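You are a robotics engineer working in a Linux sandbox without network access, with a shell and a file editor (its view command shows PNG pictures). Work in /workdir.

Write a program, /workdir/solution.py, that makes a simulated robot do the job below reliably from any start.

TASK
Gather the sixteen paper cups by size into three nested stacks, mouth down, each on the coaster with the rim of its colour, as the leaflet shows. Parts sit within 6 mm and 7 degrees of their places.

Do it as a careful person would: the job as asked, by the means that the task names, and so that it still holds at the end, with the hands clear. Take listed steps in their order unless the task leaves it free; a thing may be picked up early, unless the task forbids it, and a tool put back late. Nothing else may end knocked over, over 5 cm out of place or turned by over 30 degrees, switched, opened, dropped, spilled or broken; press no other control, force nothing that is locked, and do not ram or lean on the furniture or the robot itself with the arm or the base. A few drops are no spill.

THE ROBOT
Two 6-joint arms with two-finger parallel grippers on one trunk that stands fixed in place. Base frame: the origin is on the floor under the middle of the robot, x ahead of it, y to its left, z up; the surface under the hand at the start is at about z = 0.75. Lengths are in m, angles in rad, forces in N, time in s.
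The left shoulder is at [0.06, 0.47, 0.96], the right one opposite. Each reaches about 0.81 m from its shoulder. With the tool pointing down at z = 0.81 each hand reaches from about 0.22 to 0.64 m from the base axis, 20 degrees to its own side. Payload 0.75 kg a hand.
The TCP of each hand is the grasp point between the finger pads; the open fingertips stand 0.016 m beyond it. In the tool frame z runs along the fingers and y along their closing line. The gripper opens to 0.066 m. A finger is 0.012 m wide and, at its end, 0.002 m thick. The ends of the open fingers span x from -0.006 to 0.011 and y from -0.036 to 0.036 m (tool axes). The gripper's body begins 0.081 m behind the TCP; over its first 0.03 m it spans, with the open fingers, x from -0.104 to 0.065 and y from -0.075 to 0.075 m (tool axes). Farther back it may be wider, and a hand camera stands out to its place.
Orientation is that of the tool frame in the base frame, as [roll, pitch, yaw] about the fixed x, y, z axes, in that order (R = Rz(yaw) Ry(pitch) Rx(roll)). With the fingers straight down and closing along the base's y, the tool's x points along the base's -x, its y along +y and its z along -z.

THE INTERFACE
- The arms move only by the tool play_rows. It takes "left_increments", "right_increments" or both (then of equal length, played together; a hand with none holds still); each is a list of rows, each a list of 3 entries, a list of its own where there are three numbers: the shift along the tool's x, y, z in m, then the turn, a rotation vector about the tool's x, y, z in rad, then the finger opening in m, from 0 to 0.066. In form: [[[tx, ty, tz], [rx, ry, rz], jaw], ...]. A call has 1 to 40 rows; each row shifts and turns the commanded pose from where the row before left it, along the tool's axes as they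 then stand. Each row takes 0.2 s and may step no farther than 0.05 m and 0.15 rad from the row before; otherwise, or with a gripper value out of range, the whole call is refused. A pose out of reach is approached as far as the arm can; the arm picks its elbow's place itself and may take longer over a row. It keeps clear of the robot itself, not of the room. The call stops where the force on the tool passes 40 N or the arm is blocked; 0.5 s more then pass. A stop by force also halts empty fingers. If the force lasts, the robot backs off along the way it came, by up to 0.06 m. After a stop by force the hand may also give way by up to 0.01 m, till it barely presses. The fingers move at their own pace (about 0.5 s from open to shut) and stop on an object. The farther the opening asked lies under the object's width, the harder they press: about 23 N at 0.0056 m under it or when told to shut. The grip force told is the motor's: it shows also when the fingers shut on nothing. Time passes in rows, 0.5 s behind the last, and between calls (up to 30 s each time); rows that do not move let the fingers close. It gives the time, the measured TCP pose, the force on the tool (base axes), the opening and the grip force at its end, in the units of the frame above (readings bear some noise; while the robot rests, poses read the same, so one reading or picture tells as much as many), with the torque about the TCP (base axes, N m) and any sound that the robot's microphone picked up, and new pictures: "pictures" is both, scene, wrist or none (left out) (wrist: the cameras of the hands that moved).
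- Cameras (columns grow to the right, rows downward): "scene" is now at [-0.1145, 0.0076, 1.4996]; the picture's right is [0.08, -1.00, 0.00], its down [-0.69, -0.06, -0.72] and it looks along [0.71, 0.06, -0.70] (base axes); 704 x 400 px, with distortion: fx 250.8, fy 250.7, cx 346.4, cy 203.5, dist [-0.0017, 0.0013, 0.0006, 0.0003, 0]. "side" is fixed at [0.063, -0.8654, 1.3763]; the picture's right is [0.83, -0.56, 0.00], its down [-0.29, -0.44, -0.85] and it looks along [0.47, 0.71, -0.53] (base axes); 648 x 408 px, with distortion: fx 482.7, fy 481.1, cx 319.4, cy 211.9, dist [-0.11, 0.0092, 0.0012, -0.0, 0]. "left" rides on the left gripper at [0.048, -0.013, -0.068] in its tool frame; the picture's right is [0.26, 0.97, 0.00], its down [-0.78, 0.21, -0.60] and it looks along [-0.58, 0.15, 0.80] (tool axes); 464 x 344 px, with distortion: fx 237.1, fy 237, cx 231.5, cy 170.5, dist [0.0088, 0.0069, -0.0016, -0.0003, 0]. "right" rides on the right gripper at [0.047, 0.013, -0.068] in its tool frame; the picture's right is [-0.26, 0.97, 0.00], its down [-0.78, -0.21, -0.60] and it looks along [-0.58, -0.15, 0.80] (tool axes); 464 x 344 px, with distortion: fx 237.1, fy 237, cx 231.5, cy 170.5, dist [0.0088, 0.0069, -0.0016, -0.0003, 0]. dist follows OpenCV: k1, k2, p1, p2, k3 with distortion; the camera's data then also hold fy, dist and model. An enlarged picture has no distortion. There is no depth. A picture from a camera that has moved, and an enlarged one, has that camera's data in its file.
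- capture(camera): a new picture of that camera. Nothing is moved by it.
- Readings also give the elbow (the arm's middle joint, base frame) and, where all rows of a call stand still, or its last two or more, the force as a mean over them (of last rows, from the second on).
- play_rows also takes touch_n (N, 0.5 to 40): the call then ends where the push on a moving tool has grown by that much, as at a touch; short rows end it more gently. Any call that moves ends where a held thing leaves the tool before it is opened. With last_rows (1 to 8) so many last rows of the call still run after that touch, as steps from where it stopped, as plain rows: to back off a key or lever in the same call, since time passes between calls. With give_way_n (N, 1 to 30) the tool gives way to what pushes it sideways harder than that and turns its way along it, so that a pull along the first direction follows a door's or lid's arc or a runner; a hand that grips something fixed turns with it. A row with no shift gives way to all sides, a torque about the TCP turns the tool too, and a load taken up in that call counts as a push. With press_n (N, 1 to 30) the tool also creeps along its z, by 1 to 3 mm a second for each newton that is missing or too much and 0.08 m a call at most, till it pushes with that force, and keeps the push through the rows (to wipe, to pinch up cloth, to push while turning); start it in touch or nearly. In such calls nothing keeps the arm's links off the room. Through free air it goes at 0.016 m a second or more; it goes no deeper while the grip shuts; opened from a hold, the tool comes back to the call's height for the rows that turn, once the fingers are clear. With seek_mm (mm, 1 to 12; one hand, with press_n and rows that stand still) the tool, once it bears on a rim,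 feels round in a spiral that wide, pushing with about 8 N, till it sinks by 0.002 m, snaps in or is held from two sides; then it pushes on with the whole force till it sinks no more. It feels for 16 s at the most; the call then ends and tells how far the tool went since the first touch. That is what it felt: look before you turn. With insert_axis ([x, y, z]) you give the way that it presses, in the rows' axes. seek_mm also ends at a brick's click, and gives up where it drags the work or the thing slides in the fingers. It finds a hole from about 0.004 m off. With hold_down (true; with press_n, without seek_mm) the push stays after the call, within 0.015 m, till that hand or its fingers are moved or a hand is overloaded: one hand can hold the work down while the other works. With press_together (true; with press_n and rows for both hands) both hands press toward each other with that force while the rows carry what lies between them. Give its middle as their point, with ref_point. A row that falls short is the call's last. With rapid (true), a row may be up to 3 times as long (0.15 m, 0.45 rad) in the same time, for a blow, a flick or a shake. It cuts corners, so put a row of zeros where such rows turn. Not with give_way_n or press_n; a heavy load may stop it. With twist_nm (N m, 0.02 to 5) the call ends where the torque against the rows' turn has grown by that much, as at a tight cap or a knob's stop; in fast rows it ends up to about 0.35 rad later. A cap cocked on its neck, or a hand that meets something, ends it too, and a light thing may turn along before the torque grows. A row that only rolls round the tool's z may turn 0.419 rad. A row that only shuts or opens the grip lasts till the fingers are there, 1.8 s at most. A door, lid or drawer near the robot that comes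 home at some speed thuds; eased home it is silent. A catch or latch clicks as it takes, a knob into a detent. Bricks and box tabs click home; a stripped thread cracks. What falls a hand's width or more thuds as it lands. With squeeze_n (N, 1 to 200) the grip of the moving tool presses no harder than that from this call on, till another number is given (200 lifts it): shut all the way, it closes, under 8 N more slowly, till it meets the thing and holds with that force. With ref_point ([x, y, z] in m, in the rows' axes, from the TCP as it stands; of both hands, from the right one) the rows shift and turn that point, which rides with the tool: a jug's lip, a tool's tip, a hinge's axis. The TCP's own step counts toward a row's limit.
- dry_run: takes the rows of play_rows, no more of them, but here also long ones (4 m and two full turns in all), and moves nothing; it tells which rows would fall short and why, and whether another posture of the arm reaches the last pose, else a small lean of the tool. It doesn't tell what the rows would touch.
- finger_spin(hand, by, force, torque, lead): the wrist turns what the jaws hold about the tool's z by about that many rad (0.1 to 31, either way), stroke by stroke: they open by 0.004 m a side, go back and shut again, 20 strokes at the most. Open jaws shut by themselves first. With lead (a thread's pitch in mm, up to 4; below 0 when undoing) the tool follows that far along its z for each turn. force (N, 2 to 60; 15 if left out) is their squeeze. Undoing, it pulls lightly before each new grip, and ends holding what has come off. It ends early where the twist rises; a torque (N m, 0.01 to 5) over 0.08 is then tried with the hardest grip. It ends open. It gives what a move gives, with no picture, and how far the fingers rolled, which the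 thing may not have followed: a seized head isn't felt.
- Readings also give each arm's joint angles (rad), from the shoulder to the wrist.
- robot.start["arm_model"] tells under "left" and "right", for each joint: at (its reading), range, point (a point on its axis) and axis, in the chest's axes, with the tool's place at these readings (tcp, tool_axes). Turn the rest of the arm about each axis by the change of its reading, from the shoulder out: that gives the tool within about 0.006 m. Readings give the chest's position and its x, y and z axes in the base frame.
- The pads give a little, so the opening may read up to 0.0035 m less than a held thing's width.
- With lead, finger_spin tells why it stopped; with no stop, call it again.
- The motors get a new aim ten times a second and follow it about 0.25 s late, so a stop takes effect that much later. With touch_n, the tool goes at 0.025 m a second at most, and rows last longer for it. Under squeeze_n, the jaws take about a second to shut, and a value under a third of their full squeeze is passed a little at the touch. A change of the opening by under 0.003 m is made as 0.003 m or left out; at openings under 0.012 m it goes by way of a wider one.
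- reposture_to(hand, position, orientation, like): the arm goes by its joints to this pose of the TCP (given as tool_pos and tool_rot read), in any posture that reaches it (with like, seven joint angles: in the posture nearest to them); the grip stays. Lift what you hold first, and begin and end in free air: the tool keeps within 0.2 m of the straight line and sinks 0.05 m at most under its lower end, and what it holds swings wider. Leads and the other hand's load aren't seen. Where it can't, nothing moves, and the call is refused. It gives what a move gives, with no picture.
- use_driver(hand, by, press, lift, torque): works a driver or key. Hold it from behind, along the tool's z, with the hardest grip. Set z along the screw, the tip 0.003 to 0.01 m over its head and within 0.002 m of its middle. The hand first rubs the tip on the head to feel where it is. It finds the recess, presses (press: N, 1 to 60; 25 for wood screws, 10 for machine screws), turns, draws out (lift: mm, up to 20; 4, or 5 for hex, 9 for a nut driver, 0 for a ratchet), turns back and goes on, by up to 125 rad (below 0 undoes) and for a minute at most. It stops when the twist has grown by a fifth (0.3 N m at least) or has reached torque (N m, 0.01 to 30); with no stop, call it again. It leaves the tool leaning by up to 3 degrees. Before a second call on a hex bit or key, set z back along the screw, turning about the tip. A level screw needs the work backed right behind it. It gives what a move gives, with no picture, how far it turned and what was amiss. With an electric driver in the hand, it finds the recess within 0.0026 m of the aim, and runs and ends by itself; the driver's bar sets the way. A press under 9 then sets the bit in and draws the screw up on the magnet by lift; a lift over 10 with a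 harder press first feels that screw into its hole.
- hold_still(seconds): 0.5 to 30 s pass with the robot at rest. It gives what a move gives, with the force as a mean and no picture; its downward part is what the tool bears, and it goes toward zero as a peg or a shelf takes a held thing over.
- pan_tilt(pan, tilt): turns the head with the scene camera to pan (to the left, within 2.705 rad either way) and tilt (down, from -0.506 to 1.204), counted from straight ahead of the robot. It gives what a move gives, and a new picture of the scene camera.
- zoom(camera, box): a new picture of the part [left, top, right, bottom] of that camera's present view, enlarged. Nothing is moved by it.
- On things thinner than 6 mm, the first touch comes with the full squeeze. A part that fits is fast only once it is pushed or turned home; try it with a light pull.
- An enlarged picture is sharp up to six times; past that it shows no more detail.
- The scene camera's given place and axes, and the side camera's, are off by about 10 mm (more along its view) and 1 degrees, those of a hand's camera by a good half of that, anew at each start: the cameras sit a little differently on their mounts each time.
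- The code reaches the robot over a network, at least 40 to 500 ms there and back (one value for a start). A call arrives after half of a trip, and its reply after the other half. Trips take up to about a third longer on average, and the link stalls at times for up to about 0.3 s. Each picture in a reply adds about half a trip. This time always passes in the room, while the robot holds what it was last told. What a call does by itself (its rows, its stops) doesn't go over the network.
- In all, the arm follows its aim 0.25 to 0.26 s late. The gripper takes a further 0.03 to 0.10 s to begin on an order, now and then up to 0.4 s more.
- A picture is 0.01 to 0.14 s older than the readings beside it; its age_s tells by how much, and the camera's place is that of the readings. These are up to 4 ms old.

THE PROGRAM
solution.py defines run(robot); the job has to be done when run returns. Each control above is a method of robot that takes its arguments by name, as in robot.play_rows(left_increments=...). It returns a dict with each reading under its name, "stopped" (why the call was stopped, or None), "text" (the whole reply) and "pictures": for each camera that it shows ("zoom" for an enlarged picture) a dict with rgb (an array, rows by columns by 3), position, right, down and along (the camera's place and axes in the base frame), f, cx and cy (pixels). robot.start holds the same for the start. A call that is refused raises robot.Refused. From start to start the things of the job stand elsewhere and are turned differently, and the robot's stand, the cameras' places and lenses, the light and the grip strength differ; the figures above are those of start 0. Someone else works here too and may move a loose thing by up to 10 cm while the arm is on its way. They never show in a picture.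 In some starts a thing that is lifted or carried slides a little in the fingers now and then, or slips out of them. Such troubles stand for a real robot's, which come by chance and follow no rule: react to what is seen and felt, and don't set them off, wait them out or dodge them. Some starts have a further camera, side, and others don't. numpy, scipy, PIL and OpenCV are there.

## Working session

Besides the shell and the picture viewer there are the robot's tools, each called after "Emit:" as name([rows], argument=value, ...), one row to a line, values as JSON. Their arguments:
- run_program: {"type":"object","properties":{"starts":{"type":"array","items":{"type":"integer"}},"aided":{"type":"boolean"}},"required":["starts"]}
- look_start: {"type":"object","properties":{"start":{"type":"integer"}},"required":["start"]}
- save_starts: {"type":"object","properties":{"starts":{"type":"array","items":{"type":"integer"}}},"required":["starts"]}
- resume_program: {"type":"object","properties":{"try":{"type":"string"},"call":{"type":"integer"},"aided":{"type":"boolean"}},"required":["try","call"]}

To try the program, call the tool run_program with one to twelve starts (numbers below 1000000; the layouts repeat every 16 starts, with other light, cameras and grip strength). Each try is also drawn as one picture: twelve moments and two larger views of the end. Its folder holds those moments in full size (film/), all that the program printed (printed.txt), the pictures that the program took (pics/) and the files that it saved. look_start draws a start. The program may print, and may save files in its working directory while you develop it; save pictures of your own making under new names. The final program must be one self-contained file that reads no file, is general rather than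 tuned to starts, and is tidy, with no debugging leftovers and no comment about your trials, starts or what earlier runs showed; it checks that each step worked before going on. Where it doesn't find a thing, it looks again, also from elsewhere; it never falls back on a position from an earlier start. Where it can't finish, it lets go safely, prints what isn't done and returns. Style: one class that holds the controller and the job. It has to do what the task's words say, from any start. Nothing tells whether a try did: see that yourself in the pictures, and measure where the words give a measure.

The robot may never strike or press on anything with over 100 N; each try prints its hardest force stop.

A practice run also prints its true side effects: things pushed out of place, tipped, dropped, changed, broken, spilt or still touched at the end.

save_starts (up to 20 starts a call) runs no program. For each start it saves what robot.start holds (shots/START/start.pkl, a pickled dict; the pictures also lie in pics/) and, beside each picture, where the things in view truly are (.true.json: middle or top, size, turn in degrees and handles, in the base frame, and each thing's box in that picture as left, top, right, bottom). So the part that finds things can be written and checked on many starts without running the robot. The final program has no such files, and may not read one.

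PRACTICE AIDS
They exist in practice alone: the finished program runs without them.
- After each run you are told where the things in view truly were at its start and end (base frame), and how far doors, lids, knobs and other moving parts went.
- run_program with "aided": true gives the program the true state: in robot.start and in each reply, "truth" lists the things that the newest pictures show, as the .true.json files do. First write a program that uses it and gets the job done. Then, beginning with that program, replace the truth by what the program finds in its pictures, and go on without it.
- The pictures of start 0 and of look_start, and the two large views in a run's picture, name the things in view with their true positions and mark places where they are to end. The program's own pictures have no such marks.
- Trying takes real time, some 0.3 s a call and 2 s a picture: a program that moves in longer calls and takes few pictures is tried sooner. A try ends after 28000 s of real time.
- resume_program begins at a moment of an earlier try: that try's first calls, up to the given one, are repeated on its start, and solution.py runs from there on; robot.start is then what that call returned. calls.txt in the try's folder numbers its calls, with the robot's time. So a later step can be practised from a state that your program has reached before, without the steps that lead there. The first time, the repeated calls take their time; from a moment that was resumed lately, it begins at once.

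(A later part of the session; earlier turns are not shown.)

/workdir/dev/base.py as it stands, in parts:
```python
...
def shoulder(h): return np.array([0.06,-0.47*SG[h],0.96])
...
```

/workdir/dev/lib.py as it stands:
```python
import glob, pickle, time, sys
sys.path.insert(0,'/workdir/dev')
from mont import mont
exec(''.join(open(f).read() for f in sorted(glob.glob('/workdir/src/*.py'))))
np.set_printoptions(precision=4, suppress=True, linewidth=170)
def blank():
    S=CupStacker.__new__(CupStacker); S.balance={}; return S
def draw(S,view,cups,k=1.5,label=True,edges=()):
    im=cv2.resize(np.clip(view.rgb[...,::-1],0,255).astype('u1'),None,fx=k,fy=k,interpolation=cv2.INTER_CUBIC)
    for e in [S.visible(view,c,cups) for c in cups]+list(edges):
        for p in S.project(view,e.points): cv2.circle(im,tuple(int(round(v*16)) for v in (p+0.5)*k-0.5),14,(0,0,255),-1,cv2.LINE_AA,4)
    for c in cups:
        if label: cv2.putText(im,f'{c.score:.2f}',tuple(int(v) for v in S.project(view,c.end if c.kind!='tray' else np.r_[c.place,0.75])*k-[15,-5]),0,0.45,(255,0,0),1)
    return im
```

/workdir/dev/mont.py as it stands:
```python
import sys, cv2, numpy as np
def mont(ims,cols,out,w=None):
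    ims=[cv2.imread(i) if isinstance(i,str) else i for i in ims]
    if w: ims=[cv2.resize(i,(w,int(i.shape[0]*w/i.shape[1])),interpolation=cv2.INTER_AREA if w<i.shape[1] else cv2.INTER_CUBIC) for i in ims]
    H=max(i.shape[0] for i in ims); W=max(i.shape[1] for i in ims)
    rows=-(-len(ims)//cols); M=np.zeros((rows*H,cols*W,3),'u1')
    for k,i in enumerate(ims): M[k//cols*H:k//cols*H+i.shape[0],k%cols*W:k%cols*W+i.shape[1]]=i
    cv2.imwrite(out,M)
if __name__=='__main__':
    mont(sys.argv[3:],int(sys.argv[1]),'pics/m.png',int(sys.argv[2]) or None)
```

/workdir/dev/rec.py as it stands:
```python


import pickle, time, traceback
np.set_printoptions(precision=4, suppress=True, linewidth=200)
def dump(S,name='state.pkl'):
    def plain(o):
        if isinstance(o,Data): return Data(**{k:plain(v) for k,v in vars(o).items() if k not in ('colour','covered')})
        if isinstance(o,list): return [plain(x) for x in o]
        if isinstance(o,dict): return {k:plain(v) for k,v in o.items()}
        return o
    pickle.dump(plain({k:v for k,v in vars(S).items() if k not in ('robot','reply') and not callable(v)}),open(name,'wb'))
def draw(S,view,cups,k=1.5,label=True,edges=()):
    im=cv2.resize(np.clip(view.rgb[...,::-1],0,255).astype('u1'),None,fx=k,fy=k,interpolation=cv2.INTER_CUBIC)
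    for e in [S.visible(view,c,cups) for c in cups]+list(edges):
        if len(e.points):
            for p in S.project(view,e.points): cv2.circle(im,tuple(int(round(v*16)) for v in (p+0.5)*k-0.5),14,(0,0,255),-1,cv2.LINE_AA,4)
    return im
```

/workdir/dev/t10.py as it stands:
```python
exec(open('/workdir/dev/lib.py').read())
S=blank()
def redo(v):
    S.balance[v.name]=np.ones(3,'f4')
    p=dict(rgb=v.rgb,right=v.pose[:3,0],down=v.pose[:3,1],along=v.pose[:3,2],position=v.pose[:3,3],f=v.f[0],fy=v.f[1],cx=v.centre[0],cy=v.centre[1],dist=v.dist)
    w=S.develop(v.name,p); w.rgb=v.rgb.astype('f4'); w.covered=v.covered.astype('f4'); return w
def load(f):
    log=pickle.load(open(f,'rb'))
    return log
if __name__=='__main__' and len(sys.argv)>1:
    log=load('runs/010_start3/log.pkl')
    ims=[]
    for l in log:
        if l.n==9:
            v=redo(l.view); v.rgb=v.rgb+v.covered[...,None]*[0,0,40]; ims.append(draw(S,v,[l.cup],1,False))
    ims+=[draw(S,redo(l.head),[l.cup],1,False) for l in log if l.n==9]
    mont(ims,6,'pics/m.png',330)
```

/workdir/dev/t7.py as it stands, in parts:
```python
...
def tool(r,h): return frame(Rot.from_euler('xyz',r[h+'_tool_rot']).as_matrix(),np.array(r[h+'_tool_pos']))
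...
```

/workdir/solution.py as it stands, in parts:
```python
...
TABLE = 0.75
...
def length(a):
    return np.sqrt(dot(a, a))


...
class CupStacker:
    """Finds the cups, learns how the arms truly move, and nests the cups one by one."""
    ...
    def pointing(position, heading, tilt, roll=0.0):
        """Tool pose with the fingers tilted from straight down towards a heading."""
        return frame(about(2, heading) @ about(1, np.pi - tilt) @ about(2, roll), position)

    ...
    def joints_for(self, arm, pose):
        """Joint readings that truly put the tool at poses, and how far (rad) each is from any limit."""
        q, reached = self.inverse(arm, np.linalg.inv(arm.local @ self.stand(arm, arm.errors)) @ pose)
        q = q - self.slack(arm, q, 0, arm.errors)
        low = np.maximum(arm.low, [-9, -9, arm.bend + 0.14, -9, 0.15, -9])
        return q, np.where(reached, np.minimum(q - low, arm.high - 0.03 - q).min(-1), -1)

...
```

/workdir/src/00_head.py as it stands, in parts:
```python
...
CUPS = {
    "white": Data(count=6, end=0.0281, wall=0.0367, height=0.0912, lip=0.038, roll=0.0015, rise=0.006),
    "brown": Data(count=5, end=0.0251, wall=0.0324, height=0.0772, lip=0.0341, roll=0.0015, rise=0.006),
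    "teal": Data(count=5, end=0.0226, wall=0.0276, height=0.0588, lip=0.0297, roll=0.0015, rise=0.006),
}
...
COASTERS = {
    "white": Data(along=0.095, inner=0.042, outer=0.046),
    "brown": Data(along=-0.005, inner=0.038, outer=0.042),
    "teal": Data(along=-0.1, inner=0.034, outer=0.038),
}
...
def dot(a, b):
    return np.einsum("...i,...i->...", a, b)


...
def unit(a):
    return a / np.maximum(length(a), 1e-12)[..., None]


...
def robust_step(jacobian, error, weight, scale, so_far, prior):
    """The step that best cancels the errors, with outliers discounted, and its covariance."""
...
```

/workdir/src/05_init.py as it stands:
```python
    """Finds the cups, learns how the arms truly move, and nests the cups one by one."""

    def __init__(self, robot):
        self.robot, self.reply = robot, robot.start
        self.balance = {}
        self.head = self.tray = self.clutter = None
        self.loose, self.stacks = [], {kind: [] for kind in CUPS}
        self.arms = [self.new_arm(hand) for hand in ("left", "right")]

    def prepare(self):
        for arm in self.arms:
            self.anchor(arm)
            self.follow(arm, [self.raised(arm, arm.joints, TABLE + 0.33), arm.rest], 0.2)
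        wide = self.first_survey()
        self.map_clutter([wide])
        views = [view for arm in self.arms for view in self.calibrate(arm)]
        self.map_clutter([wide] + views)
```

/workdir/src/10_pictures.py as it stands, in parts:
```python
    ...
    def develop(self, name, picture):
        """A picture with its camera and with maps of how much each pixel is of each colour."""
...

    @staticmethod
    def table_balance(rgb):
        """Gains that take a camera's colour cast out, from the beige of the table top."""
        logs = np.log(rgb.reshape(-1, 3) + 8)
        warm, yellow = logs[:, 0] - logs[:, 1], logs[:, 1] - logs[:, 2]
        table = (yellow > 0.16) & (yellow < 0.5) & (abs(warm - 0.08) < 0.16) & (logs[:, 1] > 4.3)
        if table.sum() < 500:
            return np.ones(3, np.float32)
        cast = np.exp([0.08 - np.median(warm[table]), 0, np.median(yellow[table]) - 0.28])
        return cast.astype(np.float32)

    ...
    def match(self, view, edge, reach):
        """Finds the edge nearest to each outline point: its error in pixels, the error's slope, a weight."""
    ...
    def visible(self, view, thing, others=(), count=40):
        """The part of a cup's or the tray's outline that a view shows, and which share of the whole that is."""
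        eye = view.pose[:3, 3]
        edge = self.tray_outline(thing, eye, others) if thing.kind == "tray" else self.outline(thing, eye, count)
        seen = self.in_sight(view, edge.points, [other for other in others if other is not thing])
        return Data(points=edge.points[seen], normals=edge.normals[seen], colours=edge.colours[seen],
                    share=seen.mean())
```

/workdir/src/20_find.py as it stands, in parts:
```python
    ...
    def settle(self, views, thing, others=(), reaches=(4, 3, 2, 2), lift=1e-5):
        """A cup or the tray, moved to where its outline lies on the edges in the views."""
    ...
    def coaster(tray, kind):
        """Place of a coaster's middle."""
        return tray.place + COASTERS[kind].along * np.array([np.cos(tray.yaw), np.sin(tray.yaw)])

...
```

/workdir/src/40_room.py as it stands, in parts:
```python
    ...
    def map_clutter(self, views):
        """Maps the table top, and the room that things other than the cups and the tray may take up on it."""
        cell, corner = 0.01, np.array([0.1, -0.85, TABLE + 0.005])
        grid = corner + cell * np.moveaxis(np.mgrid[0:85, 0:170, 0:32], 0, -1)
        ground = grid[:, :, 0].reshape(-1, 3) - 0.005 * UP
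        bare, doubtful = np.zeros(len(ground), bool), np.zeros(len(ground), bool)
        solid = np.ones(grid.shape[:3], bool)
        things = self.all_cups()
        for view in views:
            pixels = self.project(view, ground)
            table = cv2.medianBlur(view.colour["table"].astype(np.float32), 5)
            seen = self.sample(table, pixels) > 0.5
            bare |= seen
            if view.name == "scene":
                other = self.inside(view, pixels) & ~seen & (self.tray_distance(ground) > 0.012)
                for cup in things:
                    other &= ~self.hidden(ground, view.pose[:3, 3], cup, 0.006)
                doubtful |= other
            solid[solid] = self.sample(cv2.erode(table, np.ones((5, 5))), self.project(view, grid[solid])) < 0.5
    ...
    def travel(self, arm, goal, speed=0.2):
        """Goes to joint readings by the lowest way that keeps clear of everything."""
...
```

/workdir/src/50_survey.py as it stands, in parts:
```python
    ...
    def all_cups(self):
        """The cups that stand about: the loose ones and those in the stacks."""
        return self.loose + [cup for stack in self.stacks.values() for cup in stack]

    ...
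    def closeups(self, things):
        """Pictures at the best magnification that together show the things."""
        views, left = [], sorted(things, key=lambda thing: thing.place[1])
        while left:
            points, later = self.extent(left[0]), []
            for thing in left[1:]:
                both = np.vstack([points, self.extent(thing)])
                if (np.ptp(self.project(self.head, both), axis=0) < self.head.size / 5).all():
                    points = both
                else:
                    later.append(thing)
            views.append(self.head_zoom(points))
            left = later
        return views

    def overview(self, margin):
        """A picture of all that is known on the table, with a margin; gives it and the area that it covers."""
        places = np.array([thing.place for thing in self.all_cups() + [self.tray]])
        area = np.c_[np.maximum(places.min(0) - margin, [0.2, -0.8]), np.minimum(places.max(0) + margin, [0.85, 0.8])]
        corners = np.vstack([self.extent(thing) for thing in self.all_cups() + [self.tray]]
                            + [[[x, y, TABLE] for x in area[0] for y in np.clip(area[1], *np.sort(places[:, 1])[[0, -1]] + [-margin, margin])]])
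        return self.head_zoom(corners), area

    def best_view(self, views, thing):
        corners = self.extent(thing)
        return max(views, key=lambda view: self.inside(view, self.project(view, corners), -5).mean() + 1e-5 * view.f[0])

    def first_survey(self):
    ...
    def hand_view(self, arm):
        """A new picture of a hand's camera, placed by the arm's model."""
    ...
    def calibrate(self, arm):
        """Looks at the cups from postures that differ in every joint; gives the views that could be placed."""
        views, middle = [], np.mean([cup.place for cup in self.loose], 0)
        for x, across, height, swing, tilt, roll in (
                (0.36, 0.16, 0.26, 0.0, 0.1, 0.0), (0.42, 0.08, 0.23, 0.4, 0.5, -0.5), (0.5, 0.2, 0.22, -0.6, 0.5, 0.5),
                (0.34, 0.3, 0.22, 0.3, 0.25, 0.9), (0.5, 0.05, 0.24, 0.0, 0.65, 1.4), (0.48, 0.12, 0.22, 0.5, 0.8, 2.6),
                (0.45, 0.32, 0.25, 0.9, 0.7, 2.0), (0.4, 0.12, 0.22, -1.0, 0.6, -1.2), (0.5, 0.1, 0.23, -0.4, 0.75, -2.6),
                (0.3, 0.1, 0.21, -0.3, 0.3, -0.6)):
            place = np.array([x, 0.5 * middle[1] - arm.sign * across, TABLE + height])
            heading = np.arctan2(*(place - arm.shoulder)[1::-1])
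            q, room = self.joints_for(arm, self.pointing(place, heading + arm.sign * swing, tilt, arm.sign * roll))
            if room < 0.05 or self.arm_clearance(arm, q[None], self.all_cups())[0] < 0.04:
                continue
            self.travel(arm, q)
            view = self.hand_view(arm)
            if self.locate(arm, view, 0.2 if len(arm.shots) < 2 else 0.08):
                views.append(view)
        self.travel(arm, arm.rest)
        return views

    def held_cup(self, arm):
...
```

View /workdir/pics/m.png

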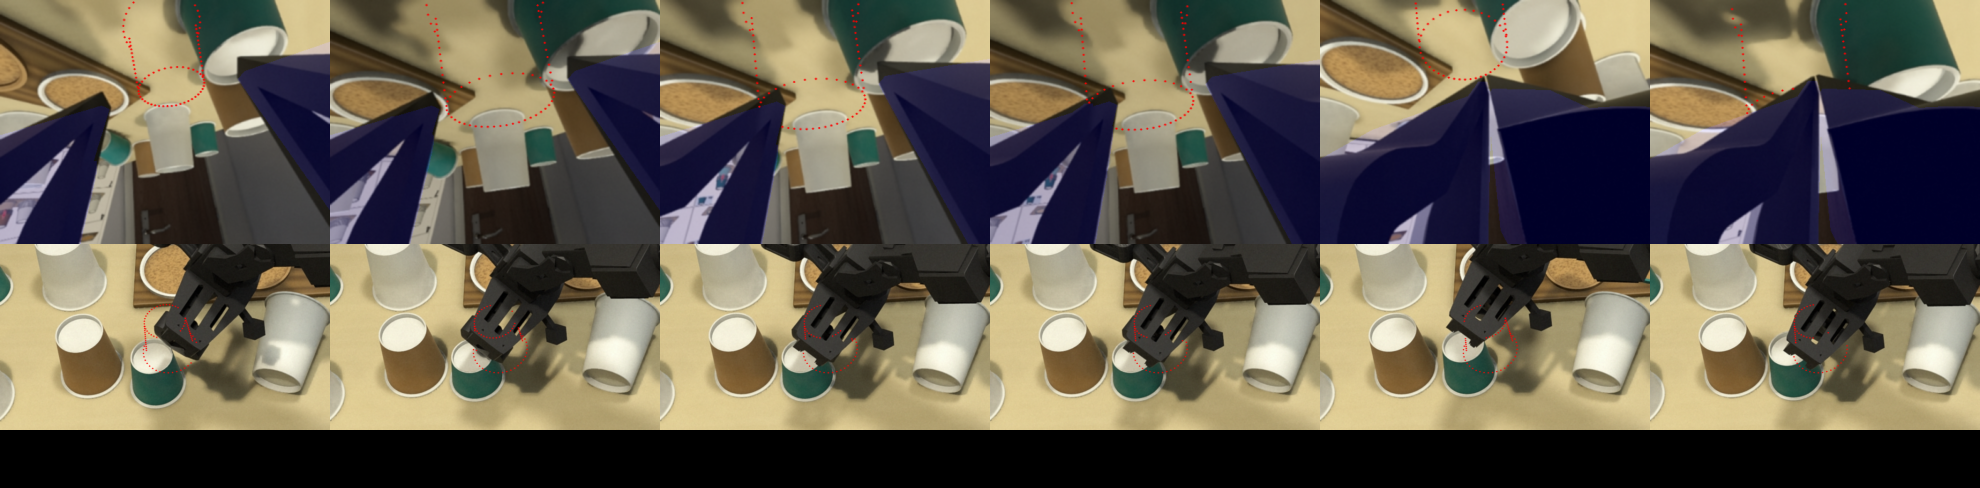

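```bash
cd /workdir && cat > dev/t11.py <<'EOF'
exec(open('/workdir/dev/t10.py').read().split("if __name__")[0])
# fit: dy, sy_end, sy_mouth, sx_end, sx_mouth on closed pictures
def warp(cup,tool,p,edge):
    y=tool[:3,1]; y=unit(y-cup.axis*dot(y,cup.axis)); x=np.cross(y,cup.axis)
    o=edge.points-cup.end; t=(o@cup.axis/CUPS[cup.kind].height)[:,None]
    pts=edge.points+y*(p[0]+(o@y)[:,None]*(p[1]*(1-t)+p[2]*t))+x*(o@x)[:,None]*(p[3]*(1-t)+p[4]*t)+p[5]*x+p[6]*cup.axis
    return Data(points=pts,normals=edge.normals,colours=edge.colours)
ims=[]
for st in (2,3):
  log=load(f'runs/010_start{st}/log.pkl')
  for l in log:
    if st==3 and l.n==9: continue
    if l.tag not in('at','sq3','sq5'): continue
    v=redo(l.view); cup=l.cup
    if l.tag=='at':
        cup=base=S.settle([v],cup,lift=0.003)
        base_tool=l.tool
    cup=base
    e0=S.visible(v,cup,[],90); p=np.zeros(7)
    if l.tag!='at': p[1]=p[2]=-0.04
    for reach in (8,6,4,3,2,2):
        e=warp(cup,l.tool,p,e0); m=S.match(v,e,reach)
        J=np.stack([dot(warp(cup,l.tool,p+d,e0).points-e.points,m.slope)/1e-5 for d in np.eye(7)*1e-5],1)
        step,sp=robust_step(J,m.error,m.weight,0.3*reach,p,[0.003,0.1,0.1,0.1,0.1,0.001,0.001]); p=p+step
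    e=warp(cup,l.tool,p,e0); m=S.match(v,e,2.5)
    print(st,l.kind,l.lean,l.tag,l.w,l.f,(p*[1000,100,100,100,100,1000,1000]).round(1),(np.sqrt(np.diag(sp))[1:5]*100).round(1),round(np.mean(m.weight*(abs(m.error)<1)),2), ((base.end-l.cup.end)*1000).round(1) if l.tag=='at' else '')
    if l.tag=='sq5': ims.append(draw(S,v,[],1.5,False,[e]))
mont(ims[:12],4,'pics/m.png',480)
EOF
python3 dev/t11.py
```

```text
2 white -30 at 0.066 0.0 [-0.  -0.3 -0.2  2.8  2.7 -0.5  0. ] [1.  0.6 1.1 2.8] 0.72 [-0.3  0.1 -0.1]
2 white -30 sq3 0.0578 1.2 [-0.1 -6.8 -5.3  2.3 -4.1 -0.9 -0.9] [1.  0.6 1.2 3.4] 0.72 
2 white -30 sq5 0.0566 2.6 [  0.4  -7.8  -3.9  -1.1 -15.    0.5   3.2] [1.2 0.9 2.1 4.1] 0.44 
2 white 15 at 0.066 0.1 [ 0.1  0.   1.2  0.2 -1.3 -0.   0.1] [1.1 1.  1.2 1. ] 0.86 [0.2 0.  0.2]
2 white 15 sq3 0.0562 3.7 [ 0.9 -6.3 -6.7 -1.9 -2.7  1.   0.6] [1.1 1.  1.1 1. ] 0.84 
2 white 15 sq5 0.0562 3.7 [ 1.6 -5.6 -6.1 -0.4 -1.8  0.6  0.4] [1.1 1.  1.1 1. ] 0.8 
2 brown 0 at 0.066 0.2 [ 0.1  0.3  0.4  0.7 -0.8 -0.1  0.1] [1.  0.8 1.  1.3] 0.83 [0.5 0.  0.5]
2 brown 0 sq3 0.0518 2.8 [-0.  -4.8 -4.6  1.3  0.1 -0.1  0.5] [0.9 0.7 1.  1.3] 0.83 
2 brown 0 sq5 0.0521 3.1 [ 0.4 -2.8 -3.2  3.   3.5 -0.5 -0.7] [1.  0.7 1.  1.3] 0.8 
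2 teal 0 at 0.066 0.1 [-0.  -1.5  0.5  1.1 -0.1 -0.  -0.1] [1.  0.8 1.  1.4] 0.87 [0.7 0.3 0.7]
2 teal 0 sq3 0.0461 3.7 [ 0.  -8.7 -7.4  0.7 -0.6 -0.3 -0.5] [1.  0.8 1.1 1.4] 0.88 
2 teal 0 sq5 0.0461 3.8 [ 0.7 -5.9 -4.8  3.2  4.1 -1.4 -2.2] [1.1 0.9 1.1 1.5] 0.75 
2 teal 15 at 0.066 0.1 [-0.  -0.5  0.6  0.3 -0.5  0.  -0.1] [1.4 1.2 1.4 1.2] 0.57 [0.9 0.4 1.4]
2 teal 15 sq3 0.0463 3.4 [-1.6 -8.2 -7.1  0.  -0.3  0.9  0.4] [1.4 1.3 1.5 1.3] 0.55 
2 teal 15 sq5 0.0463 4.3 [-2.3 -4.6 -4.7  2.8  2.1 -0.9 -0.7] [1.4 1.4 1.5 1.3] 0.49 
2 brown -45 at 0.066 0.0 [ 0.7 -3.8 -2.7 15.5 21.2  0.4 -0.4] [1.4 1.5 4.  5.8] 0.74 [-0.1 -0.3 -0.8]
2 brown -45 sq3 0.0506 4.8 [ 0.6 -6.2  0.1 19.5  2.1  0.3 -0.5] [2.9 1.9 3.9 5.8] 0.69 
2 brown -45 sq5 0.0506 4.2 [ -2.5  -3.1  -6.3 -35.9  -1.5  -0.2  -0.4] [1.5 0.8 4.7 5.9] 0.6 
2 white 0 at 0.0658 0.1 [-0.   0.1 -0.1  0.1 -0.3 -0.  -0. ] [1.2 0.9 1.2 1.2] 0.72 [-0.1 -0.2  0.1]
2 white 0 sq3 0.0571 2.4 [-0.8 -5.4 -5.3 -0.2 -0.1  0.6 -0. ] [1.2 0.8 1.2 1.2] 0.78 
2 white 0 sq5 0.0574 2.5 [-0.6 -5.2 -5.5  0.8  0.1  0.3 -0.5] [1.2 0.8 1.2 1.2] 0.76 
2 white 45 at 0.066 0.1 [-0.   0.3  0.2 -0.2  0.3  0.  -0. ] [1.5 1.6 1.5 1.2] 0.94 [-0.4  0.9 -0.2]
2 white 45 sq3 0.0571 1.9 [-1.2 -3.2 -2.2  0.5  1.   0.   0. ] [1.5 1.4 1.5 1.2] 0.97 
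2 white 45 sq5 0.0559 2.5 [-1.5 -5.2 -3.3  0.3  1.   1.6 -0.4] [1.4 1.9 1.5 1.4] 0.96 
2 teal -30 at 0.066 0.0 [ 0.2 -1.4 -0.3  2.2  3.4 -0.3 -0. ] [0.9 0.7 1.1 1.8] 0.85 [-0.9 -0.   0.3]
2 teal -30 sq3 0.0468 3.9 [ 0.4 -9.1 -8.6  0.6  0.5 -0.2 -0.5] [0.9 0.7 1.2 1.9] 0.84 
2 teal -30 sq5 0.0468 4.5 [ -0.4  -6.1  -3.5 -16.4  -8.5  -0.3   2.1] [1.6 0.9 3.8 2.4] 0.46 
2 brown 45 at 0.066 0.0 [0.  0.  1.5 0.  0.6 0.  0.1] [1.2 1.1 1.2 1.1] 0.74 [-0.1  0.   0.3]
2 brown 45 sq3 0.0518 2.3 [ 0.1 -4.1 -1.7 -0.1  0.3  1.5 -0.2] [1.2 1.1 1.2 1.1] 0.81 
2 brown 45 sq5 0.0497 4.0 [ 0.2 -5.1 -3.2  2.   2.   1.5 -0.3] [1.2 1.5 1.2 1.1] 0.78 
3 white -30 at 0.066 0.0 [-0.1 -0.8 -0.  -1.4  8.9  0.2  0.1] [1.1 0.7 1.3 4.5] 0.62 [0.4 0.2 0.3]
3 white -30 sq3 0.0576 2.3 [-1.  -5.6 -4.6 -1.1  3.7 -0.1 -0.3] [1.1 0.7 1.3 4.4] 0.54 
3 white -30 sq5 0.0568 2.5 [-1.  -5.7 -4.4 -0.4 -0.9 -0.1 -0.4] [1.1 0.8 1.3 4.9] 0.56 
3 white 15 at 0.066 0.1 [ 0.1  0.2  1.6  1.3 -0.7 -0.2 -0. ] [1.2 1.  1.3 1.1] 0.89 [ 0.9 -0.2  0.5]
3 white 15 sq3 0.0556 4.2 [ 0.6 -5.5 -5.2  1.9  0.6  1.7  1.1] [1.2 1.  1.3 1.1] 0.84 
3 white 15 sq5 0.056 4.0 [ 1.5 -2.6 -2.2  6.1  3.7  0.   0.1] [1.2 1.1 1.3 1.1] 0.81 
3 brown 0 at 0.066 0.1 [ 0.   0.   0.5  0.  -0.9  0.  -0. ] [1.1 0.8 1.1 1.4] 0.89 [-0.3 -0.2  1.1]
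3 brown 0 sq3 0.0528 2.0 [ 1.8 -3.6 -3.3  0.3 -1.   0.2 -0.2] [1.1 0.8 1.1 1.4] 0.93 
3 brown 0 sq5 0.052 2.6 [ 3.3 -4.4 -4.4  0.8  0.7 -0.2 -0.9] [1.1 0.8 1.1 1.4] 0.91 
3 teal 0 at 0.066 0.0 [ 0.1 -0.5  0.7  1.5  1.  -0.3  0.3] [1.1 0.9 1.1 1.4] 0.78 [0.3 0.6 0.8]
3 teal 0 sq3 0.046 3.9 [ 0.7 -8.6 -7.2  1.3  1.2 -0.1  0.8] [1.2 0.9 1.2 1.5] 0.81 
3 teal 0 sq5 0.046 4.6 [ 1.7 -6.7 -6.   2.8  3.8  0.2  0.4] [1.3 0.9 1.2 1.5] 0.77 
3 teal 15 at 0.066 0.0 [ 0.   0.2  1.2 -0.7 -0.8  0.1 -0.2] [1.5 1.2 1.5 1.3] 0.56 [ 0.9 -0.5 -1.3]
3 teal 15 sq3 0.0452 4.5 [ 1.2 -9.1 -8.3 -2.  -1.3  0.1  0.2] [1.4 1.1 1.4 1.2] 0.56 
3 teal 15 sq5 0.0452 4.7 [ 1.4 -5.1 -5.   2.1  3.7  1.2  0.3] [1.4 1.2 1.5 1.2] 0.57 
3 brown -45 at 0.066 0.0 [ 0.3 -2.5 -0.  12.9  7.   0.  -0.1] [1.3 1.2 3.  5.8] 0.92 [-0.3  0.1  0.8]
3 brown -45 sq3 0.0516 3.0 [-0.9 -7.1 -5.9 -4.7 -2.1 -0.4  1. ] [1.8 1.4 7.4 7.3] 0.94 
3 brown -45 sq5 0.0516 2.9 [ 0.1 -1.4  0.8 14.2  0.2  0.1 -2.2] [1.6 2.7 4.8 9.8] 0.52 
3 white 0 at 0.0656 0.0 [-0.2 -1.5  0.7  0.2 -0.6 -0.   0. ] [1.3 0.9 1.4 1.3] 0.66 [-0.2 -0.2 -0.7]
3 white 0 sq3 0.0556 3.3 [ 0.3 -6.5 -6.8  0.8  0.2 -0.4  0.1] [1.3 0.9 1.4 1.4] 0.67 
3 white 0 sq5 0.0556 3.3 [-0.1 -3.  -4.2  4.4  4.  -1.  -1.2] [1.3 1.  1.4 1.4] 0.68 
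3 white 45 at 0.0656 0.1 [-0.  -0.   2.5  0.  -1.  -0.  -0. ] [1.5 2.5 1.5 1.4] 0.96 [-0.5  0.2 -0.4]
3 white 45 sq3 0.0544 3.7 [-1.5 -6.9 -4.6  0.8  1.2  0.7 -0.1] [1.4 4.1 1.5 1.6] 0.93 
3 white 45 sq5 0.0544 4.4 [-1.9 -4.  -1.8  3.9  4.9  1.5 -0.5] [1.4 5.3 1.5 1.7] 0.92 
3 brown 45 at 0.066 0.0 [ 0.  -0.   0.9 -0.2  1.2  0.  -0. ] [1.3 1.1 1.3 1.1] 0.82 [-0.2 -0.6  0.4]
3 brown 45 sq3 0.0516 2.7 [-0.  -4.1 -3.2  0.7  2.  -0.1 -0. ] [1.2 1.  1.3 1.1] 0.82 
3 brown 45 sq5 0.0508 3.0 [-0.1 -6.1 -4.7  0.1  1.7  1.7 -0.5] [1.2 1.  1.3 1.1] 0.87 
```

View /workdir/pics/m.png

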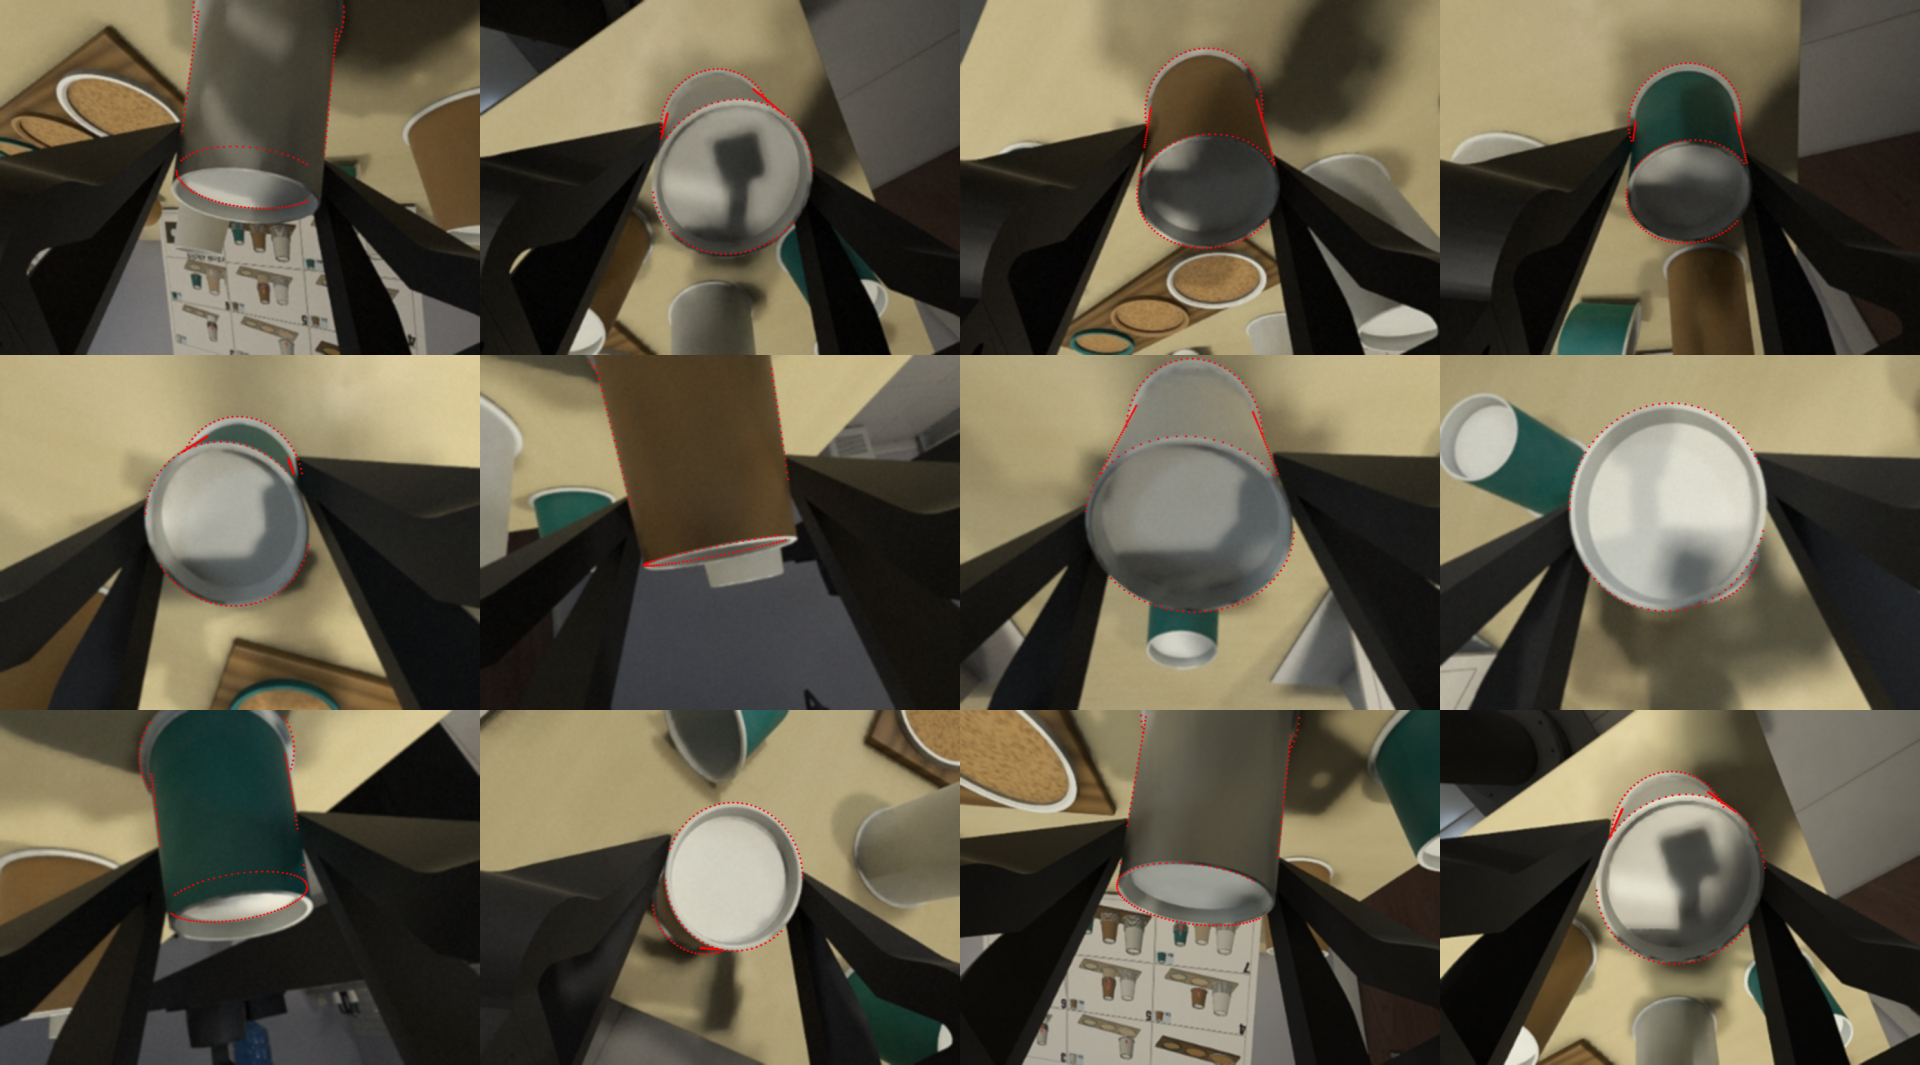

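```bash
cd /workdir && cat > dev/t12.py <<'EOF'
exec(open('/workdir/dev/lib.py').read())
def topmap(S,k=6):
    c=S.clutter; h=c.solid.sum(2)
    im=cv2.applyColorMap(np.clip(h*8,0,255).astype('u1'),cv2.COLORMAP_JET); im[h==0]=90; im[(h==0)&(c.free>0)]=200
    im=cv2.resize(im[::-1,::-1],None,fx=k,fy=k,interpolation=cv2.INTER_NEAREST)
    def px(p): return (int((h.shape[1]-0.5-(p[1]-c.corner[1])/c.cell)*k),int((h.shape[0]-0.5-(p[0]-c.corner[0])/c.cell)*k))
    col=dict(white=(255,255,255),brown=(30,80,140),teal=(140,140,0))
    for cup in S.all_cups():
        z=CUPS[cup.kind]
        cv2.circle(im,px(cup.end),int(z.end/c.cell*k),col[cup.kind],1); cv2.circle(im,px(cup.end+cup.axis*z.height),int(z.lip/c.cell*k),col[cup.kind],2)
    for kind in CUPS: cv2.circle(im,px(S.coaster(S.tray,kind)),int(COASTERS[kind].outer/c.cell*k),(0,0,0),1)
    return im
if len(sys.argv)>1:
    ims=[]
    for f in sys.argv[1:]:
        S=blank(); S.__dict__.update(pickle.load(open(f,'rb'))); ims.append(topmap(S,5))
    mont(ims,2,'pics/m.png')
EOF
python3 dev/t12.py runs/007_start{0,1,6,11}/state.pkl
```

```text
(no output)
```

View /workdir/pics/m.png

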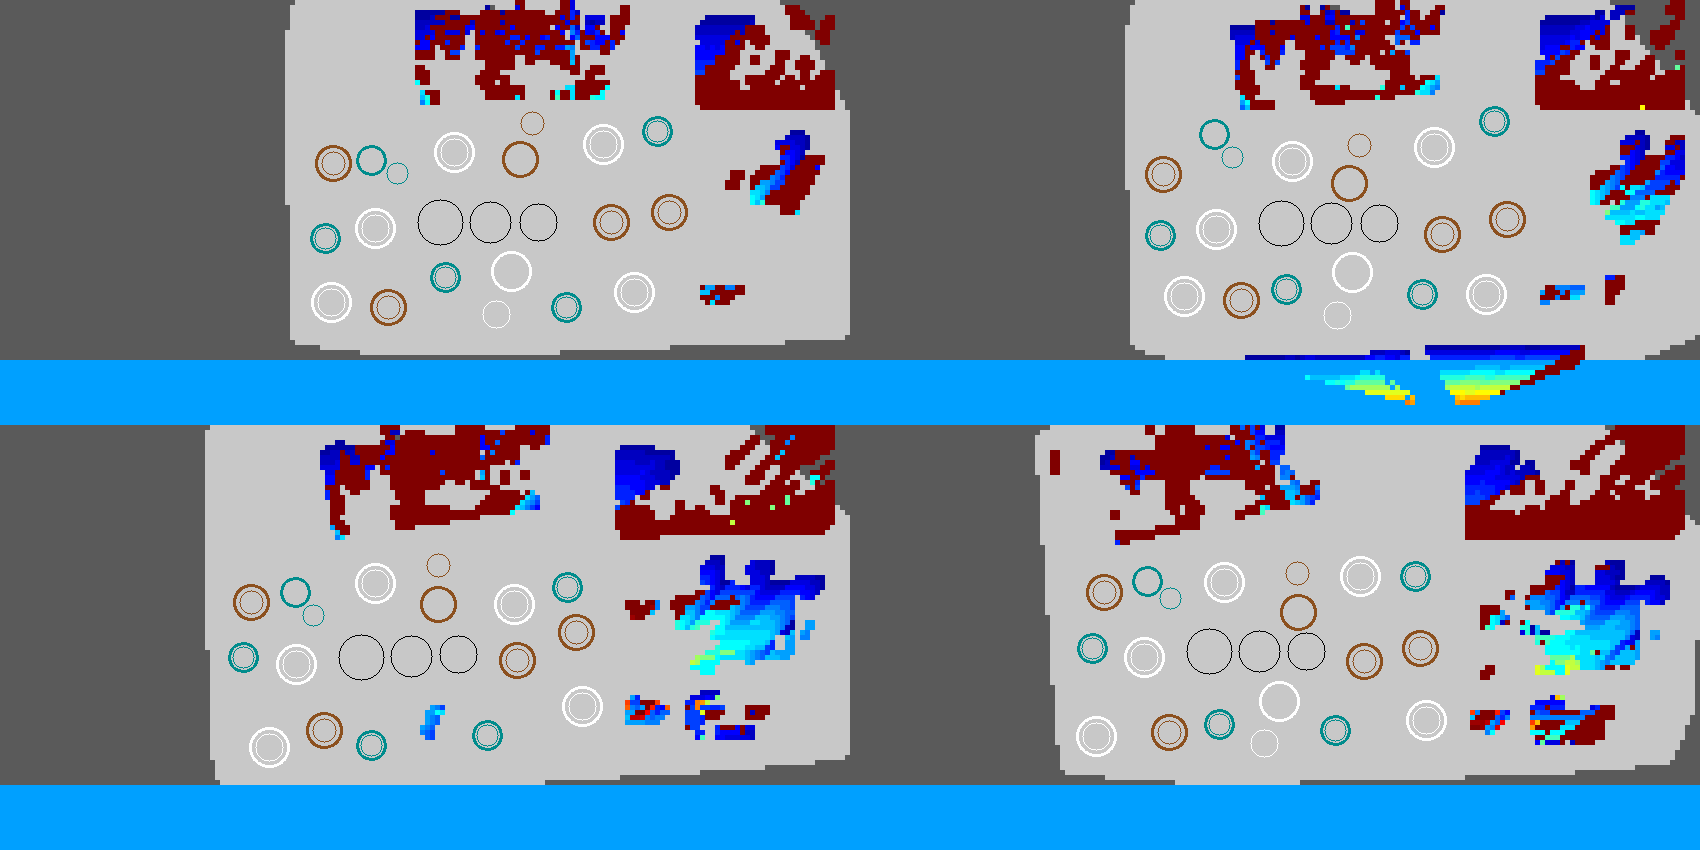

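```bash
cd /workdir && cat > dev/t13.py <<'EOF'
exec(open('/workdir/dev/lib.py').read())
import json
def pic(path):
    j=json.load(open(path+'.json')); j['rgb']=cv2.imread(path+'.png')[...,::-1].copy(); return j
n=sys.argv[1]
st=pickle.load(open(f'runs/007_start{n}/state.pkl','rb'))
S=blank(); S.__dict__.update(st)
ims=[]
fs=sorted(glob.glob(f'runs/007_start{n}/pics/*_right.png'))[1:]
for f in fs[:8]:
    v=S.develop('right',pic(f[:-4]))
    L=np.log(v.rgb+8); yellow=L[...,1]-L[...,2]
    ims.append(np.clip(v.rgb[...,::-1],0,255).astype('u1'))
    y=cv2.applyColorMap(np.clip((yellow-0.05)/0.4*255,0,255).astype('u1'),cv2.COLORMAP_JET); y[v.colour['table']<0.5]//=4
    ims.append(y)
mont(ims,4,'pics/m.png')
EOF
python3 dev/t13.py 0
```

```text
(no output)
```

View /workdir/pics/m.png

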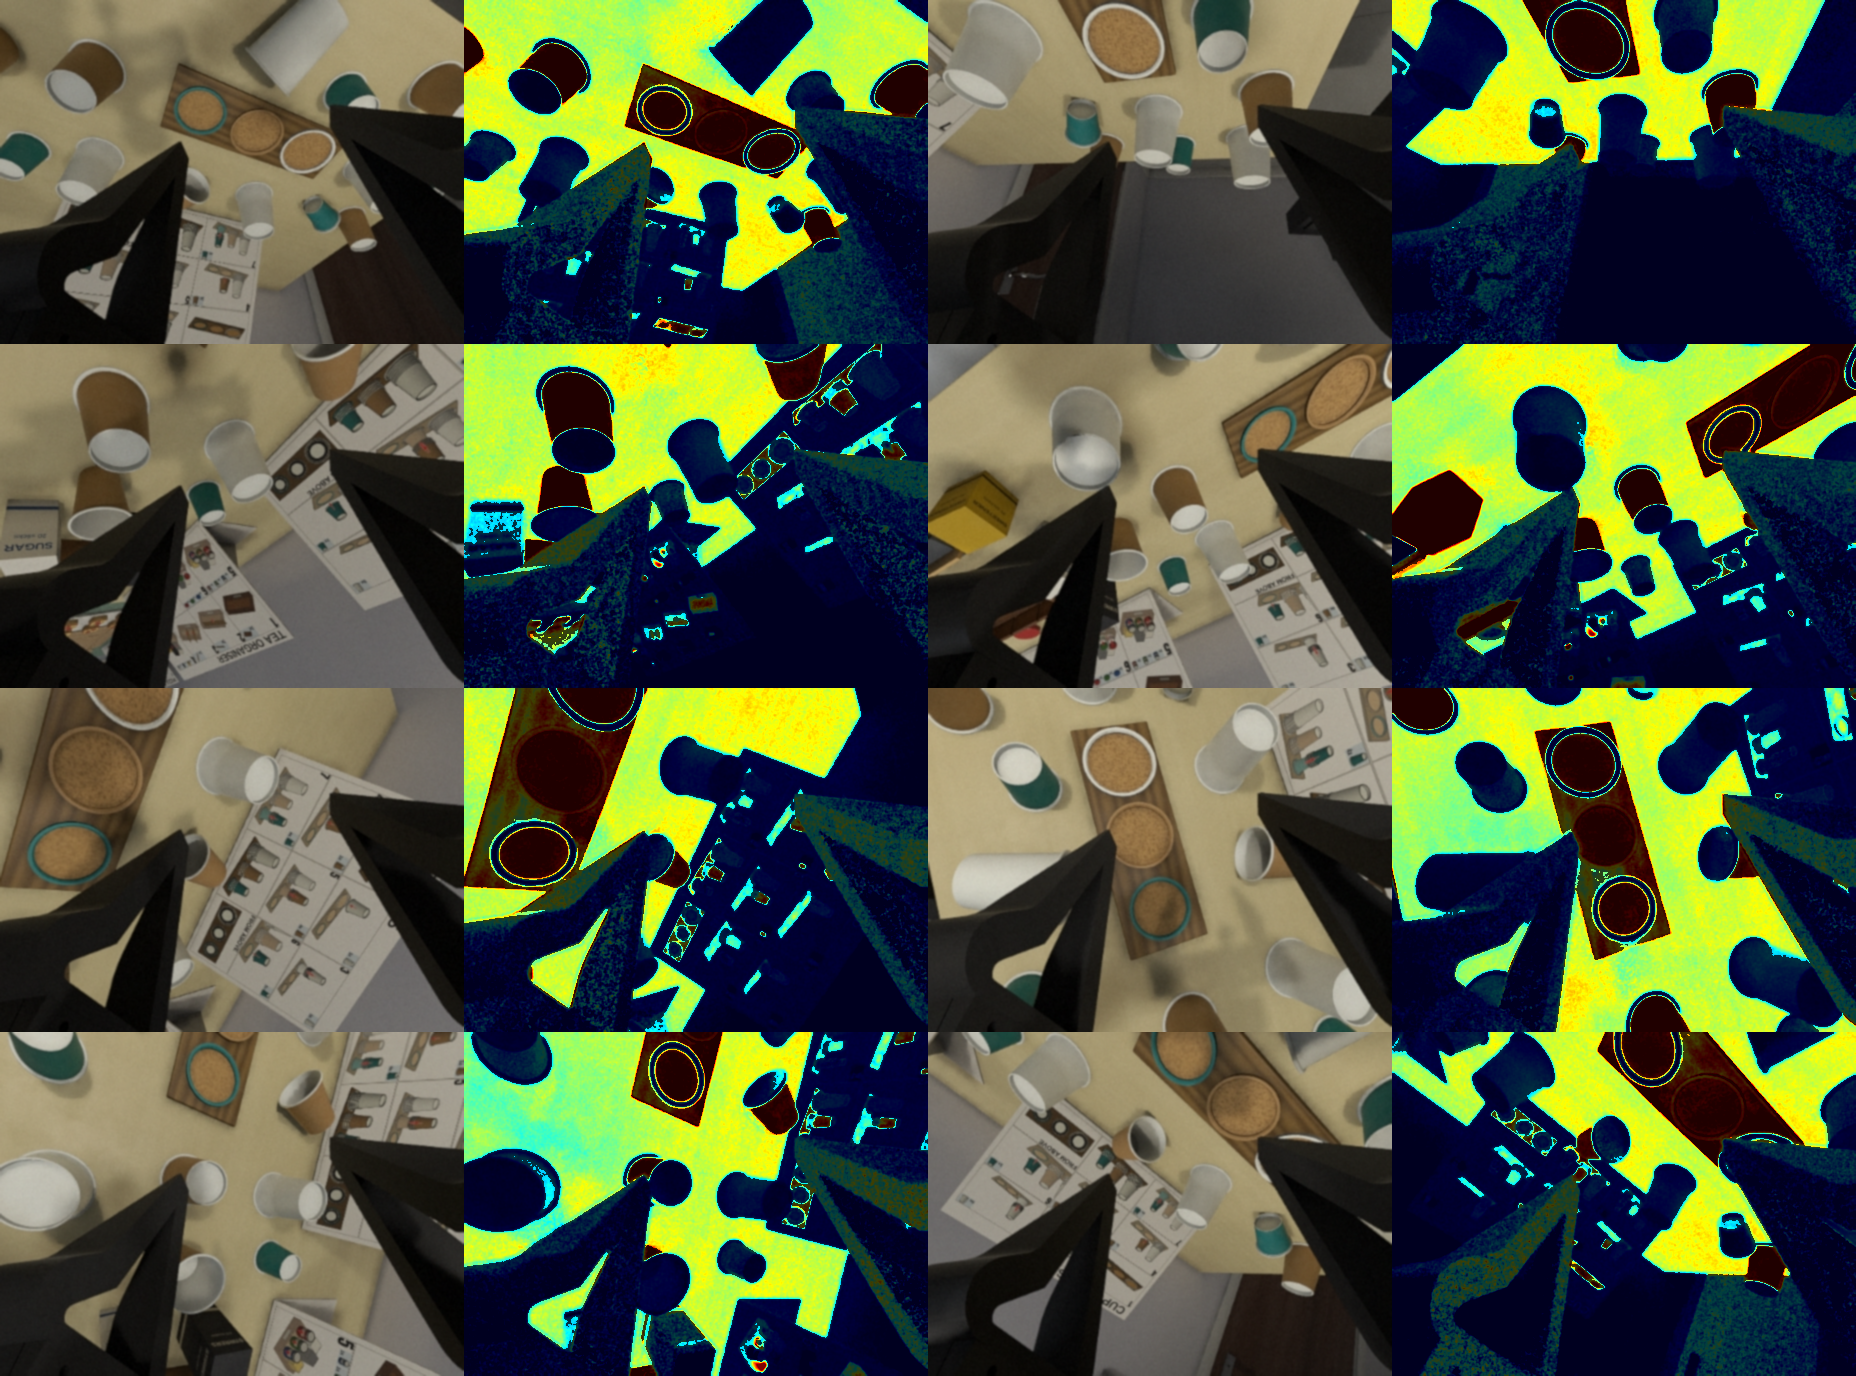

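```bash
cd /workdir && python3 - <<'EOF'
p='src/10_pictures.py'; s=open(p).read()
s=s.replace('''    @staticmethod
    def project(''','''    @staticmethod
    def bare_table(view):
        """Mask of what is surely the bare table top: large patches of just its colour."""
        red, green, blue = np.moveaxis(np.log(cv2.blur(view.rgb, (3, 3)) + 8), 2, 0)
        beige = (abs(green - blue - 0.32) < 0.105) & (abs(red - green - 0.07) < 0.08) & (red > 4.2) & (view.covered < 0.5)
        patches, _ = ndimage.label(cv2.morphologyEx(beige.astype(np.uint8), cv2.MORPH_OPEN, np.ones((5, 5))))
        return ((np.bincount(patches.ravel())[patches] > 1200) & (patches > 0)).astype(np.float32)

    @staticmethod
    def project(''')
open(p,'w').write(s)
p='src/40_room.py'; s=open(p).read()
s=s.replace("table = cv2.medianBlur(view.colour[\"table\"].astype(np.float32), 5)","table = self.bare_table(view)")
open(p,'w').write(s)
p='src/50_survey.py'; s=open(p).read()
s=s.replace('''        self.travel(arm, arm.rest)
        return views
''','''        return views

    def look_over_clutter(self, arm):
        """Views from high over an arm's own side, which show how tall the things there are."""
        views = []
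        for x, out, heading in ((0.24, 0.2, 1.0), (0.36, 0.27, 1.4), (0.46, 0.2, 1.8), (0.42, 0.08, 1.2)):
            place = np.array([x, arm.shoulder[1] - arm.sign * out, TABLE + 0.37])
            q, room = self.joints_for(arm, self.pointing(place, arm.sign * heading, 0.3))
            cells = np.argwhere(self.clutter.solid[:, :, 12]) * self.clutter.cell + self.clutter.corner[:2]
            if room > 0.05 and (length(cells - place[:2]) < 0.3).any():
                self.travel(arm, q)
                views.append(self.hand_view(arm))
        return views
''')
open(p,'w').write(s)
p='src/05_init.py'; s=open(p).read()
s=s.replace('''        views = [view for arm in self.arms for view in self.calibrate(arm)]
        self.map_clutter([wide] + views)
''','''        views = []
        for arm in self.arms:
            views += self.calibrate(arm) + self.look_over_clutter(arm)
            self.travel(arm, arm.rest)
        self.map_clutter([wide] + views)
        return [wide] + views
''')
open(p,'w').write(s)
EOF
cat > dev/x5.py <<'EOF'
def pack(v): 
    d=Data(**{k:x for k,x in vars(v).items() if k!='colour'}); d.rgb=np.clip(v.rgb+0.5,0,255).astype('u1'); d.covered=v.covered.astype('u1'); return d
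def run(robot):
    S=CupStacker(robot); t=time.time()
    views=S.prepare()
    print(len(S.loose),' '.join(f'{c.kind[0]}{c.state[0]}{c.score:.2f}' for c in S.loose),round(time.time()-t))
    for a in S.arms: print(len(a.shots),(a.errors[6:18]*1000).round(),(np.sqrt(np.diag(a.doubt))[6:9]*1000).round(1))
    views+=S.closeups([S.tray])
    dump(S); pickle.dump([pack(v) for v in views],open('views.pkl','wb'))
EOF
cat src/*.py dev/rec.py dev/x5.py > solution.py
```

```text
(no output)
```

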